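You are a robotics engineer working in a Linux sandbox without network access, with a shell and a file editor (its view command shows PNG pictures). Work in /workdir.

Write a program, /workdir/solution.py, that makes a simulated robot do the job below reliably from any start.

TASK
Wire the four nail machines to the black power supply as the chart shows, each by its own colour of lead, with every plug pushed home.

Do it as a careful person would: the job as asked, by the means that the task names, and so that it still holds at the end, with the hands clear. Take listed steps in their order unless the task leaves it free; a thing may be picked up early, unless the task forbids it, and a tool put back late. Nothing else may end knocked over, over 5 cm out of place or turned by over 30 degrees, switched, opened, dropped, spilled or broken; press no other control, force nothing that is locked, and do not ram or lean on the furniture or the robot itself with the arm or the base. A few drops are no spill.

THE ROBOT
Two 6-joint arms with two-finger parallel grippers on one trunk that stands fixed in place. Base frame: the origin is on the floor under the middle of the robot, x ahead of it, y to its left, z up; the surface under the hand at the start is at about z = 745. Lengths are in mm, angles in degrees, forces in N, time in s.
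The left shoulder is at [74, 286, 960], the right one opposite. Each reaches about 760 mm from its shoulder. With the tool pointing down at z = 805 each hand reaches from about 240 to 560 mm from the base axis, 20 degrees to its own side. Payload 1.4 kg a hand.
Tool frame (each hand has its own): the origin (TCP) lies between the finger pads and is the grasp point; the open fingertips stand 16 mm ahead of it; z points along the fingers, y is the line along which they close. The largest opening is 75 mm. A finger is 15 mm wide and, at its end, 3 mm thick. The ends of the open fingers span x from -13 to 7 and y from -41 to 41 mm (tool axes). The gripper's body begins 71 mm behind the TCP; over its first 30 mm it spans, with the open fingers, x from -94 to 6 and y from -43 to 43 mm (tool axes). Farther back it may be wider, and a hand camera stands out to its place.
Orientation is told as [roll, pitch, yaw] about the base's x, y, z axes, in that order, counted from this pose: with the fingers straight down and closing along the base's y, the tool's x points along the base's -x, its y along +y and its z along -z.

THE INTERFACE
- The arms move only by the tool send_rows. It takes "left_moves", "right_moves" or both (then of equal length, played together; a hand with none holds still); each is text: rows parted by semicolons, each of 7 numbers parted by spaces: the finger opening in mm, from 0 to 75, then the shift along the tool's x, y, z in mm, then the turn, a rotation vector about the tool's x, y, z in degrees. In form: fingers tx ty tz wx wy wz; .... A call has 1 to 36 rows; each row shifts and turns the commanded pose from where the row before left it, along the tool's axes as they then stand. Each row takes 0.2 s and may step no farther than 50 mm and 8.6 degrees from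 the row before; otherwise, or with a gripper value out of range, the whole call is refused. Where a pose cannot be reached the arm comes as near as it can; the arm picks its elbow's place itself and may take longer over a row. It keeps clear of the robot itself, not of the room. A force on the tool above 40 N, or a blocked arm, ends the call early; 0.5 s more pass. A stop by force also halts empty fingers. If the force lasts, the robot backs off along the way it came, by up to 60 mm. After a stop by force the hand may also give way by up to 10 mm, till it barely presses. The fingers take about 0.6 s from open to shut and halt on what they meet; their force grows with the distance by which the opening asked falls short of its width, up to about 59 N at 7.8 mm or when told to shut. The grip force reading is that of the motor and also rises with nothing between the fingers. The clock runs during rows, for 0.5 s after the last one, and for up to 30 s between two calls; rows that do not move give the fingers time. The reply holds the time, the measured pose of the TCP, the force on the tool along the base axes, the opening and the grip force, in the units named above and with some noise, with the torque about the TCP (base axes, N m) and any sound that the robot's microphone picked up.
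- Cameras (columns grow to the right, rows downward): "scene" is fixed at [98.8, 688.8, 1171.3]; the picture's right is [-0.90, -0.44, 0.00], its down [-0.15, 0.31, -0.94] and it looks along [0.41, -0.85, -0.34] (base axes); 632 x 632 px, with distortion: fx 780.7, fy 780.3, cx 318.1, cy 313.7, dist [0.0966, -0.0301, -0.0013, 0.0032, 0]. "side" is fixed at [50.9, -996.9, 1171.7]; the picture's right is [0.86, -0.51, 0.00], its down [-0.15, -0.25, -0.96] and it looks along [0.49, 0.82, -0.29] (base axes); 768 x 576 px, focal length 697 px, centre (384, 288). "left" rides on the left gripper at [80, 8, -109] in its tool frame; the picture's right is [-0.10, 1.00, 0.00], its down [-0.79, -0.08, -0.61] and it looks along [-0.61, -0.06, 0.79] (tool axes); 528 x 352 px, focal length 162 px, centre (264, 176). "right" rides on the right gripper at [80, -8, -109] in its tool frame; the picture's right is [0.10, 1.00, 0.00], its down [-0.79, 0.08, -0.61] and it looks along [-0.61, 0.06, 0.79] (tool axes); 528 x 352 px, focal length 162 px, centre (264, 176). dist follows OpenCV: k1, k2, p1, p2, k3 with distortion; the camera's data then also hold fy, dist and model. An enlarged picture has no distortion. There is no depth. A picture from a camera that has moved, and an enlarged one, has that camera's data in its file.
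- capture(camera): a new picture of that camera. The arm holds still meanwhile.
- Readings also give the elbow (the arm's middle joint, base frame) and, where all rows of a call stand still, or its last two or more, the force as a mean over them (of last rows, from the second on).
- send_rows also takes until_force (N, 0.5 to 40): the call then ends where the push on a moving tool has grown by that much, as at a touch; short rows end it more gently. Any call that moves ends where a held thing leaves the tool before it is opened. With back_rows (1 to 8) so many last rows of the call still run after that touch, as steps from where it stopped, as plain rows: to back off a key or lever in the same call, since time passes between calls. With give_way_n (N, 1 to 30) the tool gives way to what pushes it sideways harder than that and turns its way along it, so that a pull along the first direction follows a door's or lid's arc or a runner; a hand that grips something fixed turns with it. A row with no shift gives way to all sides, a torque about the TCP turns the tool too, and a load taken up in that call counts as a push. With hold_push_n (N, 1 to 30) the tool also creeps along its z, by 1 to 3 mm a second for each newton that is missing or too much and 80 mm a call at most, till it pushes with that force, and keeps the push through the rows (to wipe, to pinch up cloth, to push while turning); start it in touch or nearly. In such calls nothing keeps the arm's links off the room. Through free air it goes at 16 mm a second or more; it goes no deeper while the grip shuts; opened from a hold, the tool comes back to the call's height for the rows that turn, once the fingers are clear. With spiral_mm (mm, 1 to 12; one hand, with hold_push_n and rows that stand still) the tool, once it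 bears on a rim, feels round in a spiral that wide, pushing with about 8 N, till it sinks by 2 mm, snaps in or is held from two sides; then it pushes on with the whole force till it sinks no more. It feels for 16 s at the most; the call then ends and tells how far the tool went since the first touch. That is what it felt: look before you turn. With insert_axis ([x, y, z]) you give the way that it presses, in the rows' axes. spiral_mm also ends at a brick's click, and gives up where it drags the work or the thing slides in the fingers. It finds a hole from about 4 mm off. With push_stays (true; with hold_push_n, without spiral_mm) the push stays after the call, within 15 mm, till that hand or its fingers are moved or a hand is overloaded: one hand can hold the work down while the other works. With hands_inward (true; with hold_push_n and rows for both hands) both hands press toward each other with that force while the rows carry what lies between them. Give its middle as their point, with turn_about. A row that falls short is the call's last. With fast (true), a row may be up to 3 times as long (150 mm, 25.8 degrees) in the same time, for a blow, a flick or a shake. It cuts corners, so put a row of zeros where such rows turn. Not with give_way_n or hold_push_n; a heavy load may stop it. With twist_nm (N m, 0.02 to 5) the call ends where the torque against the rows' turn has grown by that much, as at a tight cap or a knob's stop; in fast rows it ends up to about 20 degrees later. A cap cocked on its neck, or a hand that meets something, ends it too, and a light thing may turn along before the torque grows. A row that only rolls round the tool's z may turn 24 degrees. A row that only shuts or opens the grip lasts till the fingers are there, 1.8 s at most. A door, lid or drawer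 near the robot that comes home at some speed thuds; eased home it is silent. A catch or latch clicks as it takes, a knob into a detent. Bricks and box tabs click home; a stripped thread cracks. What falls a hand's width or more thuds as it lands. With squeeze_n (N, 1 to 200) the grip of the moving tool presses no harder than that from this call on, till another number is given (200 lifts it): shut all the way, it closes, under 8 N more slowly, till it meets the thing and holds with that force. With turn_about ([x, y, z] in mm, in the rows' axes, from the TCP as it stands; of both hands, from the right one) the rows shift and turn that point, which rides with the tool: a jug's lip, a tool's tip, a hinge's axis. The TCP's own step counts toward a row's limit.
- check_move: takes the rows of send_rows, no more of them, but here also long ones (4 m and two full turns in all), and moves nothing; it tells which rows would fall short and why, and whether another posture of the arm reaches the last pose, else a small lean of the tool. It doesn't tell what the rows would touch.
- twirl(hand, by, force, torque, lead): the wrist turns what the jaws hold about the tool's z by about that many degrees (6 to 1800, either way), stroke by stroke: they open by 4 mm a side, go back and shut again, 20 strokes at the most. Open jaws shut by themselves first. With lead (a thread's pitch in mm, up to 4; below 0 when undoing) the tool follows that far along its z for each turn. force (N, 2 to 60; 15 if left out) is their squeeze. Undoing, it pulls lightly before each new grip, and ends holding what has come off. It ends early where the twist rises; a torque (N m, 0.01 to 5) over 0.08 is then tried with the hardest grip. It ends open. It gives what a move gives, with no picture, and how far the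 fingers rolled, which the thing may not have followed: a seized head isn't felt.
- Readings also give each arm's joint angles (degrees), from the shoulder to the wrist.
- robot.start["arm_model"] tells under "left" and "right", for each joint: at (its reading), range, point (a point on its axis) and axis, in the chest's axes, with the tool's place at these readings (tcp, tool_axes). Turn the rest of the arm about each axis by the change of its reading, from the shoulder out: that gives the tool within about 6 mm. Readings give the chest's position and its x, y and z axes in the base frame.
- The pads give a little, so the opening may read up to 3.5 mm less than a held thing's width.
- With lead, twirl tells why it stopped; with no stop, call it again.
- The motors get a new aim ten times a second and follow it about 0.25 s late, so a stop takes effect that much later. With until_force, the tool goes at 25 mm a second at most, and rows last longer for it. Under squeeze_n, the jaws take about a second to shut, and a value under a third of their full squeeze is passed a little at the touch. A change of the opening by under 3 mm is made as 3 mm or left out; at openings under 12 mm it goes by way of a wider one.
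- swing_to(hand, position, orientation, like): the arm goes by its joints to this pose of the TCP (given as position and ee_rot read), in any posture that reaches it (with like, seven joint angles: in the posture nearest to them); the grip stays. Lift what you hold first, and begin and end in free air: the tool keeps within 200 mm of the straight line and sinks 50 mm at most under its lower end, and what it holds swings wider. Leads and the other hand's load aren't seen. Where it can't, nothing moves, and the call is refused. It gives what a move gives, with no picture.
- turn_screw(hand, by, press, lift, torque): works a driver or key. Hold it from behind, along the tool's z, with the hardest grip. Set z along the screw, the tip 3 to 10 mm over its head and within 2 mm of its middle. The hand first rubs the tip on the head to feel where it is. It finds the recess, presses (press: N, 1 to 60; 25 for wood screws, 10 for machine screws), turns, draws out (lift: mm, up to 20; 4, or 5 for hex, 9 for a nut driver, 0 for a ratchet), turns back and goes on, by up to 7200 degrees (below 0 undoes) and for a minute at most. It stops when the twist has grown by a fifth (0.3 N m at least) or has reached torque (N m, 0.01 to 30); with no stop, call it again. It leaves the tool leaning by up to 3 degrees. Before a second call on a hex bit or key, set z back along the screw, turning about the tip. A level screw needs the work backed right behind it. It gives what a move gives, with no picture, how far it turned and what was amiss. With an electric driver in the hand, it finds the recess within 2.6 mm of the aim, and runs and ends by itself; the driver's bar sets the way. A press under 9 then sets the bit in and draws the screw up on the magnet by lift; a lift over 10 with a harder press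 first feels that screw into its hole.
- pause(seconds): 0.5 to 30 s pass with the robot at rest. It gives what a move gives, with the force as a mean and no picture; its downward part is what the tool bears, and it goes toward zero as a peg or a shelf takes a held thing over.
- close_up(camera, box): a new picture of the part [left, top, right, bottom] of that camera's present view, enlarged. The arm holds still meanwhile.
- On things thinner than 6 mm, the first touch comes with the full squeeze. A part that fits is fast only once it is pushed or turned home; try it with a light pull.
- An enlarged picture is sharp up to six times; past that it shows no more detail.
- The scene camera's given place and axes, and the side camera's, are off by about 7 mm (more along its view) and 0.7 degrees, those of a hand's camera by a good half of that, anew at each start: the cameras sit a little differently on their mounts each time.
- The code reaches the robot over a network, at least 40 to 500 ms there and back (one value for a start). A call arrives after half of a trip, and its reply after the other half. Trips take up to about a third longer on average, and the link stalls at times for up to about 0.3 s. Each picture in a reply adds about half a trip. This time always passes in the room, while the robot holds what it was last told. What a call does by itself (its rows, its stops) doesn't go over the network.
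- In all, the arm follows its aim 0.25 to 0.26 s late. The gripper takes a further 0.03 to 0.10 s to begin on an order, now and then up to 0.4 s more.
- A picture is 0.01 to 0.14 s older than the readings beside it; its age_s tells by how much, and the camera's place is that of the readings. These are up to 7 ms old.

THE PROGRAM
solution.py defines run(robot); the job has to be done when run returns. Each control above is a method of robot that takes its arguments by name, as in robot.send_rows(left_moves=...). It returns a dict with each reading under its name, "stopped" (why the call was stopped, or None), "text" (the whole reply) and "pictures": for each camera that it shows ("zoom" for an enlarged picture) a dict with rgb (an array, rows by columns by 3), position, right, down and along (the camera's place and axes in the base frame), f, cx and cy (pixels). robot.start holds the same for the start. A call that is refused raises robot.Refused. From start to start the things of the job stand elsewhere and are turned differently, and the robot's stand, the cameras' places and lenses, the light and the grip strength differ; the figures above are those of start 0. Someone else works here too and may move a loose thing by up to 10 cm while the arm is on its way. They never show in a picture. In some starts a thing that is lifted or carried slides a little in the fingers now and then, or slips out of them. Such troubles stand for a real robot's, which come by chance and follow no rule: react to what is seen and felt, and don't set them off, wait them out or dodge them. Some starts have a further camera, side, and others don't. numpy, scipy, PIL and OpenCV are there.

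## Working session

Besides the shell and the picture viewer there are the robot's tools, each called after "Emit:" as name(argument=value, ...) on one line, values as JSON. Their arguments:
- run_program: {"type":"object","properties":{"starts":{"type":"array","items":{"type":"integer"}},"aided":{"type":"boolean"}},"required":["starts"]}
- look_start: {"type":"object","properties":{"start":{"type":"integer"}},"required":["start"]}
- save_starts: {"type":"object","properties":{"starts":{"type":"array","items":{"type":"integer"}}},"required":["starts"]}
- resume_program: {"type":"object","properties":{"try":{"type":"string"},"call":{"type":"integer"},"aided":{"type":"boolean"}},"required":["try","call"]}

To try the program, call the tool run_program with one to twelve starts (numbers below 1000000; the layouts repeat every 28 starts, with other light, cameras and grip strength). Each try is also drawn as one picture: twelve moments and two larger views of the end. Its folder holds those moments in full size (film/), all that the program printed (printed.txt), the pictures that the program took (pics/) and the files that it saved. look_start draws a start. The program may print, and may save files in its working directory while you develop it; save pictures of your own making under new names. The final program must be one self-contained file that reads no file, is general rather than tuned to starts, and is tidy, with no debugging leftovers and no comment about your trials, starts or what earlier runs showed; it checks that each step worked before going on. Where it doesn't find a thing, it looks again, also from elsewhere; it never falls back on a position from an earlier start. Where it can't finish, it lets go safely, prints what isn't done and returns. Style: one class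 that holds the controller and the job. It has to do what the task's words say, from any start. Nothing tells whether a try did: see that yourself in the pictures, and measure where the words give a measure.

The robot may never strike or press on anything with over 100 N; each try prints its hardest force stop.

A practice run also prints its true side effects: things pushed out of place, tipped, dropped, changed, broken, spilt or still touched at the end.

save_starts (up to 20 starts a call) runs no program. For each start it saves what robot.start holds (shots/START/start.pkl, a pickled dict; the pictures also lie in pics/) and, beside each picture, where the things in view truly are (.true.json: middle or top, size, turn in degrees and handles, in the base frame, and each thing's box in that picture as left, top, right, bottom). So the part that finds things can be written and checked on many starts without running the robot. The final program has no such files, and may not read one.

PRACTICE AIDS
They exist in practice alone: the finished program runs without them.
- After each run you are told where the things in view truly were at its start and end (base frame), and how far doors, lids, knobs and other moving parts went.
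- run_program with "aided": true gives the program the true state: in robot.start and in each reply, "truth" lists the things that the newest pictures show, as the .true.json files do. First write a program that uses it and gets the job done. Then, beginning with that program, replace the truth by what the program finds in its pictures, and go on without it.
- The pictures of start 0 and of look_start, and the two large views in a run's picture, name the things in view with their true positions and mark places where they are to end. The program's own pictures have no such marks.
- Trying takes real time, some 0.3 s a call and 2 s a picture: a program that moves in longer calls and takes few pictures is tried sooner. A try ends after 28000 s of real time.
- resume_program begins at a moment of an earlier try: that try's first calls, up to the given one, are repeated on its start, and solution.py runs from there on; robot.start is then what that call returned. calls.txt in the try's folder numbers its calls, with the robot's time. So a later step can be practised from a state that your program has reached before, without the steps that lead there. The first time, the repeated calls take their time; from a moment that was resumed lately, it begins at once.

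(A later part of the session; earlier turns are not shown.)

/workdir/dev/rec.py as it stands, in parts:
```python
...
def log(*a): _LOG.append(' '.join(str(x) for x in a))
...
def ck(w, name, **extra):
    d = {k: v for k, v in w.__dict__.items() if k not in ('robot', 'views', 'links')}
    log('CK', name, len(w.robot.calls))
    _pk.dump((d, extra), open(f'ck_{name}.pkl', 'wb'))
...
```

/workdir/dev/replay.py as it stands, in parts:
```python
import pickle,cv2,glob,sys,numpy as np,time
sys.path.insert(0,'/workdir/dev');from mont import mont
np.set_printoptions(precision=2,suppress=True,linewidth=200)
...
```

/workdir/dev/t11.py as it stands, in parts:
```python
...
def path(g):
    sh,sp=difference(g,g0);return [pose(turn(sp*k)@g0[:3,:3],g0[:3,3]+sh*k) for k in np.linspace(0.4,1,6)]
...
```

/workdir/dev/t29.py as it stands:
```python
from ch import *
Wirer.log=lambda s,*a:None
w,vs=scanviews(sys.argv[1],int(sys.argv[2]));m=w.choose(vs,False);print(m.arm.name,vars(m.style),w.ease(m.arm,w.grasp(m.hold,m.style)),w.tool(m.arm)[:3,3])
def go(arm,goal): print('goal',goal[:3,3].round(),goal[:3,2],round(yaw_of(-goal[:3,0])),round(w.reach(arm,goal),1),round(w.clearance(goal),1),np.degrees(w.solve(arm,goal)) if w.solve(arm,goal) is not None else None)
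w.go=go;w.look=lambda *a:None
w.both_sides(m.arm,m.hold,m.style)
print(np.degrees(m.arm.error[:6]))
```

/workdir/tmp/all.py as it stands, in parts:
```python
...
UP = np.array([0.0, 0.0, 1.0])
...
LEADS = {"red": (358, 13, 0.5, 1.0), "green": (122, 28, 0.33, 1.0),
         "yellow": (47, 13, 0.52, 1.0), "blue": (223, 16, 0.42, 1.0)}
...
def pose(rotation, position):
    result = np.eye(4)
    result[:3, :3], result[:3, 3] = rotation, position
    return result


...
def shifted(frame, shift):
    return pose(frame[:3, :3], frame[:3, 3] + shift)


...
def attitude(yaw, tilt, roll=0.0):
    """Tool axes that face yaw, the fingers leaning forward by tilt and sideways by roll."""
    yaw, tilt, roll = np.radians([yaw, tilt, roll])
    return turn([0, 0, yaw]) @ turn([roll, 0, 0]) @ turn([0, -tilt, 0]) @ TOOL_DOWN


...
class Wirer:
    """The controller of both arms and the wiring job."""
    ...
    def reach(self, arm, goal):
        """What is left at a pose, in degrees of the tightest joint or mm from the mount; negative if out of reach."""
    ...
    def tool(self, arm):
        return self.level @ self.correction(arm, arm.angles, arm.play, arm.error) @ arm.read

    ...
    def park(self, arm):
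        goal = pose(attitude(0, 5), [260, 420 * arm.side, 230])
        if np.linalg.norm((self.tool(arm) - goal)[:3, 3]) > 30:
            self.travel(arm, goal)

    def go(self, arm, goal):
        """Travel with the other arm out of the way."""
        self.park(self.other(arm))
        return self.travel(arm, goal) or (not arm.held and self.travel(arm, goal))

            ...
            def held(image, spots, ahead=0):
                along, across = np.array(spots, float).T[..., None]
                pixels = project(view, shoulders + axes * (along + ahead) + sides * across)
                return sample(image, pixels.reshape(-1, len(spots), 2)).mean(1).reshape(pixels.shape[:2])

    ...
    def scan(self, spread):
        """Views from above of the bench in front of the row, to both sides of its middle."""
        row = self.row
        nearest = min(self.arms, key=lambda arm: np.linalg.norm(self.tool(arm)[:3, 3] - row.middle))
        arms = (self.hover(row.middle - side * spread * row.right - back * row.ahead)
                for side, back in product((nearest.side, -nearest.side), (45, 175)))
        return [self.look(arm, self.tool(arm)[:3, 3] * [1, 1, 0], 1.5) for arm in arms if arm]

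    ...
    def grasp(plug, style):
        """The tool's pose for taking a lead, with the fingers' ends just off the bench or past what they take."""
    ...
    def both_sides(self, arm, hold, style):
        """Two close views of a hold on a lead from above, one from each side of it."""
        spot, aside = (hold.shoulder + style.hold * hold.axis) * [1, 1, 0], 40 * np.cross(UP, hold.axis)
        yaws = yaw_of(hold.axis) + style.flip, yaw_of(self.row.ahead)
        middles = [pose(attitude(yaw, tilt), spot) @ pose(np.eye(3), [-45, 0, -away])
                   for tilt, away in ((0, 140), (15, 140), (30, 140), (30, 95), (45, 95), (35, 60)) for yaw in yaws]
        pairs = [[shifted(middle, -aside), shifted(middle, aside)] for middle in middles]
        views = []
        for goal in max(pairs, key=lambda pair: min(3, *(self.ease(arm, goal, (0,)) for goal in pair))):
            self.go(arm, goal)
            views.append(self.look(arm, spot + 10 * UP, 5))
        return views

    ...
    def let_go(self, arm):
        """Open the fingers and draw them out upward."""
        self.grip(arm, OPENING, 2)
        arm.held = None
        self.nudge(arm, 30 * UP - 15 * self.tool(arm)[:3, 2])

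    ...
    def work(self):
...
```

```bash
cd /workdir && cat > tmp/e1.py <<'E'
import sys;sys.path.insert(0,'/workdir/dev');from ed import *
sub('50_act','''        pairs = [[shifted(middle, -aside), shifted(middle, aside)] for middle in middles]
''','''        middles.append(shifted(self.grasp(hold, style), 60 * UP))
        pairs = [[shifted(middle, side * aside) for side in sides]
                 for sides, middle in product(((-1, 1), (0, 1.5), (0, -1.5)), middles)]
''')
E
python3 tmp/e1.py; export OMP_NUM_THREADS=1 OPENBLAS_NUM_THREADS=1; python3 dev/t29.py 023_start36 685; cat dev/y.py; cat build.sh; cat src/20_survey.py | sed -n '28,400p' | cut -c1-160
```

```text
left {'hold': -80, 'flip': 180, 'tilt': 8, 'roll': -18} 2.9162942056627195 [259.75 419.79 229.87]
goal [ 422. -146.   99.] [ 0.71 -0.   -0.71] 0 26.6 28.8 [ 57.68  58.92  54.61  39.69 125.54  48.9 ]
goal [ 382. -101.   99.] [ 0.71 -0.   -0.71] 0 49.7 81.1 [ 58.86  43.86  82.08  28.04 126.07  50.21]
[ 2.66 -0.02  0.43 -3.2   2.21  2.21]
def main(r):
    w = state_at(r, RUN, CALL); w.run = RUN; w.failures = []
    for a in w.arms: a.lost = True
    lift = w.lift
    def spy(arm, start):
        ok = lift(arm, start); fixed(r, w, 'scene', w.tool(arm)[:3, 3] - 40 * UP, 130); return ok
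    Wirer.lift = staticmethod(spy)
    w.wire(); w.ck(); w.scan(150)
    for a in w.arms: w.park(a)
RUN, CALL = '017_start5', 450
#!/bin/bash
cd /workdir; if [ -z "$1" ]; then cat src/*.py > solution.py; else cat src/*.py dev/rec.py dev/$1.py > solution.py; fi; python3 -m py_compile solution.py
    def remember(self, view):
        """Add a view to the survey and link its features with those of the earlier ones."""
        rows, columns = np.indices(view.rgb.shape[:2])
        mask = in_sight(view, np.dstack([columns, rows])).astype(np.uint8)
        sift = cv2.SIFT_create(nfeatures=800, contrastThreshold=0.015)
        spots, keys = sift.detectAndCompute(cv2.cvtColor(view.rgb, cv2.COLOR_RGB2GRAY), mask)
        if len(spots) < 20:
            return
        view.keys = np.sqrt(keys / keys.sum(1, keepdims=True))
        view.rays = sight(view, np.array([spot.pt for spot in spots]) - 0.25)
        view.first = sum(len(earlier.rays) for earlier in self.views)
        self.links += [self.match(view, earlier) + [view.first, earlier.first] for earlier in self.views]
        self.views.append(view)

    @staticmethod
    def match(first, second):
        """Pairs of features in which two views see the same things."""
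        alike = first.keys @ second.keys.T
        best = alike.argmax(1)
        runner_up, winner = (1 - np.partition(alike, -2, axis=1)[:, -2:]).T
        keep = np.flatnonzero((winner < 0.64 * runner_up) & (alike.argmax(0)[best] == np.arange(len(best))))
        pairs = np.c_[keep, best[keep]]
        if len(pairs) < 18:
            return pairs[:0]
        a, b = first.rays[pairs[:, 0]], second.rays[pairs[:, 1]]
        _, fits = cv2.findEssentialMat(a[:, :2] / a[:, 2:], b[:, :2] / b[:, 2:], np.eye(3),
                                       cv2.USAC_FAST, 0.99, 0.004, 100)
        return pairs[:0] if fits is None or np.count_nonzero(fits) < 16 else pairs[fits.ravel() > 0]

    def tracks(self):
        """Features that were seen from three or more places: (thing, view, ray) of each sighting."""
        links, rays = np.concatenate(self.links), np.concatenate([view.rays for view in self.views])
        owner = np.repeat(np.arange(len(self.views)), [len(view.rays) for view in self.views])
        graph = sparse.coo_matrix((np.ones(len(links)), links.T), shape=(len(rays),) * 2)
        thing = sparse.csgraph.connected_components(graph, directed=False)[1]
        stand = np.unique([view.angles for view in self.views], axis=0, return_inverse=True)[1].ravel()
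        views, stands = (np.bincount(np.unique(np.c_[thing, by], axis=0)[:, 0]) for by in (owner, stand[owner]))
        keep = ((stands >= 3) & (views == np.bincount(thing)))[thing]
        return np.unique(thing[keep], return_inverse=True)[1], owner[keep], rays[keep]

    def calibrate(self):
        """Choose both arms' errors so that the rays to each feature meet; False if they still miss."""
        thing, owner, rays = self.tracks()
        if len(thing) < 200:
            return False
        member = sparse.csr_matrix((np.ones(len(thing)), (thing, np.arange(len(thing)))))
        weights = np.ones((len(thing), 1))

        def misses(guess):
            for arm, part in zip(self.arms, guess.reshape(2, -1)):
                arm.error = self.ERROR_MEAN + part * self.ERROR_SPREAD
            for view in self.views:
                self.locate(view)
            cameras = np.array([view.camera for view in self.views])[owner]
            eyes, lines = cameras[:, :3, 3], np.einsum("nij,nj->ni", cameras[:, :3, :3], rays)
            normal = (np.eye(3) * (1 + 1e-8) - lines[:, :, None] * lines[:, None, :]) * weights[:, None] ** 2
            points = np.linalg.solve((member @ normal.reshape(-1, 9)).reshape(-1, 3, 3),
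                                     (member @ np.einsum("nij,nj->ni", normal, eyes))[..., None])[..., 0]
            return np.cross(lines, unit(points[thing] - eyes))

        guess = np.concatenate([(arm.error - self.ERROR_MEAN) / self.ERROR_SPREAD for arm in self.arms])
        for scale in (0.05, 0.02, 0.01, 0.005, 0.003, 0.003, 0.002, 0.002, 0.002, 0.002):
            weights = 1 / (1 + np.sum(misses(guess) ** 2, 1, keepdims=True) / (2 * scale) ** 2) / (3 * scale)
            miss = (misses(guess) * weights).ravel()
            slope = np.array([(misses(guess + 1e-4 * step) * weights).ravel() - miss
                              for step in np.eye(len(guess))]) / 1e-4
            guess = guess - np.linalg.solve(slope @ slope.T + np.eye(len(guess)), slope @ miss + guess)
        self.dbg = np.sqrt(np.diag(np.linalg.inv(slope @ slope.T + np.eye(len(guess))))), len(thing), np.median(np.linalg.norm(misses(guess), axis=1))
        return np.median(np.linalg.norm(misses(guess), axis=1)) < 0.005

    # ---- the station

    def overview(self, higher):
        """Look over the bench from high up, in many postures of each arm."""
        postures = [(300, 330, 230, 0, 5, 0), (330, 380, 200, 40, 25, -15), (370, 300, 180, -55, 30, 10),
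                    (380, 180, 170, 30, 35, 15), (340, 130, 170, -90, 20, -15), (390, 130, 170, -10, 0, 0),
                    (330, 200, 180, -20, 25, -28), (350, 280, 170, -10, 30, 28), (380, 330, 170, -5, 0, 0)]
        for arm in self.arms:
            arm.opening = 0
            self.move(arm, [pose(attitude(0, 5), [300, 330 * arm.side, 230])])
        for arm in self.arms:
            for x, y, z, yaw, tilt, roll in postures:
                goal = pose(attitude(yaw * arm.side, tilt, roll * arm.side), [x, y * arm.side, z + higher])
                if self.reach(arm, goal) > 0:
                    self.move(arm, [goal])
                    self.remember(self.look(arm))

    def balance(self):
        """Take each camera's colour cast out, by the grey of the bench."""
        points = grid(np.zeros(3), heading(0), heading(90), np.arange(320, 480, 8), np.arange(-300, 500, 8))
        for arm in self.arms:
            views = [view for view in self.views if view.arm is arm]
            seen = np.concatenate([sample(v.rgb, project(v, points))[in_sight(v, project(v, points))] for v in views])
            seen = seen[(seen.max(1) > 50) & (seen.min(1) > 0.7 * seen.max(1))]
            gains = 1 / np.median(seen / seen.mean(1, keepdims=True), axis=0)
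            arm.gains = arm.gains * gains
            for view in views:
                view.rgb = np.clip(view.rgb * gains, 0, 255).astype(np.uint8)

    def find_row(self):
        """The line of the machines' fronts, roughly, from where the views agree on their colours."""
        points = grid(np.zeros(3), heading(0), heading(90), np.arange(0, 900, 6), np.arange(-900, 900, 6))
        shares = []
        for height in (12, 50):
            seen, votes = 3, 0
            for view in self.views:
                pixels = project(view, points + height * UP)
                flat, clear = sample(view.rgb, pixels), in_sight(view, pixels)
                seen = seen + clear
                votes = votes + np.array([painted(flat, paint) & clear for paint in MACHINES.values()])
            shares.append(ndimage.uniform_filter(votes / seen, (1, 3, 3)))
        shares = ndimage.uniform_filter(np.min(shares, axis=0), (1, 9, 9)).reshape(len(MACHINES), -1)
        if shares.max(1).min() < 0.15:
            return None
        points, places = points.reshape(-1, 3), []
        for share in shares:
            near = np.linalg.norm(points - points[share.argmax()], axis=1) < 90
            places.append(points[near & (share > 0.7 * share.max())].mean(0))
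        middle = np.mean(places, axis=0)
        ahead = np.cross(np.linalg.svd(places - middle)[2][0], UP)
        ahead *= np.sign(ahead @ middle)
        right = np.cross(ahead, UP)
        spread = (places - middle) @ right
        self.dbg2 = shares.max(1), np.array(places)[:, :2].ravel()
        return Record(middle=middle + right * (spread.max() + spread.min()) / 2 - 25 * ahead,
                      ahead=ahead, right=right, half=np.ptp(spread) / 2)

    def sweep(self, stops, distance, height):
        """Look at the fronts from close by, at some stops along the row."""
        row = self.row
        for arm in self.arms:
            self.park(self.other(arm))
            arm.opening = 0
            for k, along in enumerate(stops[::arm.side]):
                spot = row.middle + along * row.right
                for back, roll in product((distance, distance + 50), (0, 25)):
                    goal = pose(attitude(yaw_of(row.ahead) - 22 * (-1) ** k * arm.side, TILT, -roll * arm.side),
                                spot - back * row.ahead + height * UP)
                    if goal[1, 3] * arm.side > -90 and self.reach(arm, goal) > 3:
                        self.move(arm, [goal])
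                        self.remember(self.look(arm))
                        self.remember(self.look(arm, spot + 20 * row.ahead + SOCKET_HEIGHT * UP, 2.2))
                        break

    @staticmethod
    def ringness(patch, clear, scale):
        """How well the rings of a socket explain the clear part of a face (scale: pixels a mm) about each pixel."""
        reach = np.arange(-int(12 * scale), int(12 * scale) + 1) / scale
        radius = np.hypot(*np.meshgrid(reach, reach))
        zones = np.diff([0 * radius] + [np.clip((edge - radius) * scale + 0.5, 0, 1) for edge in SOCKET_RADII], axis=0)
        crown = np.clip(-4 * reach[:, None] / np.maximum(radius, 1) - 1.5, 0, 1) * zones[2]  # catches the light
        zones = np.array([*zones[:2], zones[2] - crown, crown, zones[3]])
        tones = np.log(patch / 100 + 0.15)
        layers = (np.dstack([tones, np.sum(tones ** 2, 2), np.ones(clear.shape)]) * clear[..., None]).astype(np.float32)
        sums = np.array([cv2.filter2D(layers, -1, zone / zones.sum()) for zone in zones])
        areas = np.maximum(sums[..., 4], 1e-4)
        flat = np.sum(sums[..., :3].sum(0) ** 2, 2) / areas.sum(0)
        explained = np.sum(np.sum(sums[..., :3] ** 2, 3) / areas, 0) - flat
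        hole, ring = (sums[part, ..., :3].mean(3).sum(0) / areas[part].sum(0) for part in ([0], [2, 3]))
        seen = np.min((areas / (zones.sum((1, 2), keepdims=True) / zones.sum()))[[0, 1, 2, 4]], 0)
        return explained / (sums[..., 3].sum(0) - flat + 0.004 * areas.sum(0)) * (ring > hole + 0.2) * (seen > 0.3)

    def rings(self, view, origin, axis, width, height, scale):
        """Socket-like spots about origin on the upright plane across axis, best first: (score, point)."""
        right = np.cross(axis, UP)
        columns, rows = (np.arange(-half - 12, half + 12.01, 1 / scale) for half in (width, height))
        points = grid(origin, right, -UP, columns, rows)
        pixels = project(view, points)
        clear = in_sight(view, pixels) | (view.opening > 8 and between_fingers(view, points))
        score = self.ringness(sample(view.rgb, pixels), clear, scale)
        edge = int(12 * scale)
        peaks = (score == ndimage.maximum_filter(score, int(8 * scale))) & (score > 0.4)
        found = [(score[i, j], origin + right * (columns[0] + summit(score[i], j) / scale)
                  - UP * (rows[0] + summit(score[:, j], i) / scale))
                 for i, j in np.argwhere(peaks[edge:-edge, edge:-edge]) + edge]
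        return sorted(found, key=lambda spot: -spot[0])

    def find_sockets(self):
        """Places where the rays to socket-like spots in several views meet."""
        row, origins, rays = self.row, [], []
        for view in self.views:
            eye, spots = view.camera[:3, 3], []
            for depth in (-30, 5, 40, 80, 120):
                foot = row.middle + row.right * ((eye - row.middle) @ row.right) + depth * row.ahead
                spots += self.rings(view, foot + SOCKET_HEIGHT * UP, row.ahead, 220, 30, 1.0)
            own = []
            for score, point in sorted(spots, key=lambda spot: -spot[0]):
                if score > 0.55 and all(np.linalg.norm(unit(point - eye) - ray) > 0.02 for ray in own):
                    own.append(unit(point - eye))
            origins += [eye] * len(own)
            rays += own
        return [place for place in crossings(origins, rays, SOCKET_HEIGHT, 25)
                if abs((place - row.middle) @ row.ahead) < 150]

    def facing(self, point, axis, count):
        """The survey's sharpest views of a spot on a front."""
        def sharpness(view):
            way = point - view.camera[:3, 3]
            return in_sight(view, project(view, point)) * view.f * (unit(way) @ axis) / np.linalg.norm(way)
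        return [view for view in sorted(self.views, key=sharpness)[-count:] if sharpness(view) > 0]

    def tint(self, points):
        """The colour of an upright patch, as a picture of one pixel."""
        patches = [sample(view.rgb, project(view, points)) for view in self.facing(points.mean((0, 1)), self.row.ahead, 4)]
        return np.median(patches or np.zeros((1, 1, 1, 3)), axis=(0, 1, 2)).reshape(1, 1, 3)

    def front_of(self, place):
        """Whose front a socket is in, by the colour beside it."""
        colour = self.tint(grid(place, self.row.right, UP, np.r_[-28:-13:2, 14:29:2], np.arange(-8, 5, 3)))
        names = [name for name, paint in MACHINES.items() if painted(colour, paint).all()]
        return names[0] if names else WHITE_MACHINE if colour.mean() > 60 else SUPPLY

    @staticmethod
    def front_axis(views, place, guess):
        """The way into a machine: the turn of its front at which its foot and its writing come out level."""
        yaws, total = yaw_of(guess) + np.arange(-35, 35.1), 0
        for view in views:
            scores = []
            for yaw in yaws:
                pixels = project(view, grid(place, heading(yaw - 90), UP, np.arange(-45, 46), np.arange(-40, 29)))
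                clear = in_sight(view, pixels)
                steps = np.diff(np.log(sample(view.rgb, pixels) + 20.0), axis=0) * (clear[1:] & clear[:-1])[..., None]
                scores.append(np.sum(steps.mean(1) ** 2))
            total = total + np.array(scores)
        return heading(yaws[0] + summit(total, total.argmax()))

    def level_bench(self, sockets):
        """Tilt and shift the frame so that plugs and sockets lie at their heights; returns that motion."""
        points = [place - SOCKET_HEIGHT * UP for place in sockets]
        height = np.median(points, axis=0)[2]
        self.reframe(pose(np.eye(3), -height * UP))
        points = [point - height * UP for point in points]
        for colour in LEADS:
            seen = [(view.camera[:3, 3], unit(self.middle(plug) - view.camera[:3, 3]))
                    for view in self.views if view.f < 1.1 * view.arm.f
                    for plug in self.spot_plugs(view, colour) if plug.scores[0] > 0.75]
            if seen:
                points += [place - PLUG_RADIUS * UP for place in crossings(*zip(*seen), PLUG_RADIUS, 15)[:2]]
        points = np.array(points)
        middle = points.mean(0) * [1, 1, 0]
        terms, weights = np.c_[(points - middle)[:, :2], np.ones(len(points))], np.ones(len(points))
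        for _ in range(8):
            plane = np.linalg.solve(terms.T * weights @ terms + np.diag([600, 600, 0]), terms.T * weights @ points[:, 2])
            weights = 1 / (1 + (points[:, 2] - terms @ plane) ** 2)
        self.dbg4 = height, np.degrees(plane[:2]), points[:, 2] - terms @ plane
        rotation = turn([-plane[1], plane[0], 0])
        motion = pose(rotation, middle - rotation @ (middle + plane[2] * UP))
        self.reframe(motion)
        return motion @ pose(np.eye(3), -height * UP)

    def reframe(self, motion):
        self.level = motion @ self.level
        for view in self.views:
            self.locate(view)

    def map_station(self):
        """Name the sockets and note the bodies they are in; False unless all eight were found."""
        fronts = {}
        for place in self.find_sockets():
            fronts.setdefault(self.front_of(place), []).append(place)
        names = [*MACHINES, WHITE_MACHINE]
        if any(name not in fronts for name in names) or len(fronts.get(SUPPLY, [])) < 4:
            return False
        outlets = sorted(fronts[SUPPLY][:4], key=lambda place: place @ self.row.right)
        if np.ptp(np.diff(outlets, axis=0), axis=0).max() > 6:
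            return False
        places = np.array([fronts[name][0] for name in names] + outlets)
        inlets, outlets = apply(self.level_bench(places), places).reshape(2, 4, 3)
        right = np.linalg.svd((inlets - inlets.mean(0)) * [1, 1, 0])[2][0]
        self.row.right = right * np.sign(right @ self.row.right)
        self.row.ahead, self.row.middle = np.cross(UP, self.row.right), inlets.mean(0) * [1, 1, 0]
        self.inlets = [Record(name=name, centre=place, size=MACHINE_SIZE, plug=False, home=False, regrips=0,
                              axis=self.front_axis(self.facing(place, self.row.ahead, 6), place, self.row.ahead))
                       for name, place in zip(names, inlets)]
        axis = unit(np.cross(UP, [-3, -1, 1, 3] @ outlets))
        self.outlets = [Record(name=f"outlet {k + 1}", centre=place, axis=axis, size=OUTLET_SIZE, plug=False,
                               home=False, regrips=0) for k, place in enumerate(outlets)]
        return True

    def find_again(self, socket):
        """Look for an empty socket about its known place; if it is seen, move all of its front there."""
        self.views, self.links = [], []
        self.sweep((socket.centre - self.row.middle) @ self.row.right + np.linspace(-120, 120, 5), 70, 140)
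        is_outlet = socket.size is OUTLET_SIZE
        for place in self.find_sockets():
            if abs(place[2] - socket.centre[2]) > 4 or self.front_of(place) != (SUPPLY if is_outlet else socket.name):
                continue
            found = Record(centre=place, axis=self.front_axis(self.facing(place, socket.axis, 6), place, socket.axis))
            if is_outlet and max(LEADS, key=lambda colour: self.label_fit(self.voltages[colour], found)) != socket.colour:
                continue
            rotation = turn(np.radians(yaw_of(found.axis) - yaw_of(socket.axis)) * UP)
            motion = pose(rotation, place - rotation @ socket.centre)
            self.log("  AGAIN", socket.name, place - socket.centre, yaw_of(found.axis) - yaw_of(socket.axis))
            for moved in self.outlets if is_outlet else [socket]:
                moved.centre, moved.axis = apply(motion, moved.centre), found.axis
            return True
        self.log("  NOTAGAIN", socket.name)
        return False

    def survey(self):
        """Calibrate the arms, map the station and read the chart, looking again from elsewhere if need be."""
        for attempt, (distance, height) in enumerate([(60, 130), (100, 140), (30, 150)]):
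            if attempt != 1 or self.row is None:
                self.overview(25 * attempt)
                if not self.calibrate():
                    continue
                self.balance()
                self.row = self.find_row()
            if self.row is not None:
                self.sweep(np.linspace(-1, 1, 11) * (self.row.half + 40), distance, height)
                if self.calibrate() and self.map_station() and self.read_chart():
                    return True
        return False
```

```bash
cd /workdir && cat > dev/z.py <<'E'
def main(r):
    w = Wirer(r)
    rng = np.random.default_rng(int(abs(r.start['left_position'][0] * 977 + r.start['right_position'][1] * 131 + r.start['pictures']['left']['rgb'].sum())))
    colour = list(LEADS)[rng.integers(4)]
    S = Record(hung=False, drops=0, shifted=False, busy=False, count=None)
    next_move, send, pick = Wirer.next_move, Wirer.send, Wirer.pick
    def nm(s):
        far = s.row.middle[0] > 500
        if far and not S.hung and len(s.empty(colour)) == 1:
            empty = Wirer.empty
            Wirer.empty = lambda s, c=None: empty(s, c) if c in (None, colour) else []
            m = next_move(s); Wirer.empty = empty
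            if m and pick(s, m):
                t = s.tool(m.arm)
                goals = [pose(attitude(yaw, tilt), [x, t[1, 3], 25]) for x in (215, 230, 245) for yaw in (-80 * m.arm.side, -50 * m.arm.side, 0) for tilt in (5, -15, 20)]
                goal = max(goals, key=lambda g: min(3, s.reach(m.arm, g)))
                s.go(m.arm, goal); s.let_go(m.arm); S.hung = True
                s.log('HUNG', colour, goal[:3, 3])
        if not far and not S.shifted and len(s.empty()) == 7 and rng.random() < 0.8:
            S.shifted = True
            k = [i for i in s.inlets if not i.plug]; k = k[rng.integers(len(k))]
            d = s.row.right * rng.choice([-35, 35]) + s.row.ahead * rng.choice([-60, 45])
            k.centre = k.centre + d; s.log('SHIFTED', k.name, d)
        return next_move(s)
    def pk(s, m):
        ok = pick(s, m)
        if ok and s.row.middle[0] <= 500 and S.drops < 3 and rng.random() < 0.3: S.count = rng.integers(2, 14)
        if ok and m.direct and rng.random() < 0.3:
            m.arm.held.shoulder = m.arm.held.shoulder + rng.choice([-4, 4]) * m.arm.held.axis; s.log('SLID')
        return ok
    def sd(s, arm, aims):
        if S.count is not None and arm.held and arm.opening == 0:
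            S.count -= 1
            if S.count <= 0:
                S.count = None; S.drops += 1; s.log('DROPPED', s.tool(arm)[:3, 3])
                arm.opening = 24; send(s, arm, [arm.aim] * 4); arm.opening = 0; send(s, arm, [arm.aim] * 2)
        return send(s, arm, aims)
    Wirer.next_move, Wirer.send, Wirer.pick = nm, sd, pk
    w.work()
    if w.row:
        w.ck(); w.scan(150)
        for a in w.arms: w.park(a)
E
./build.sh z && rm -rf runs/00* runs/01[0-5]* 2>/dev/null; ls runs | wc -l; df -h /workdir | tail -1
```

```text
59
/dev/vda        252G  8.2G   73G  11% /
```

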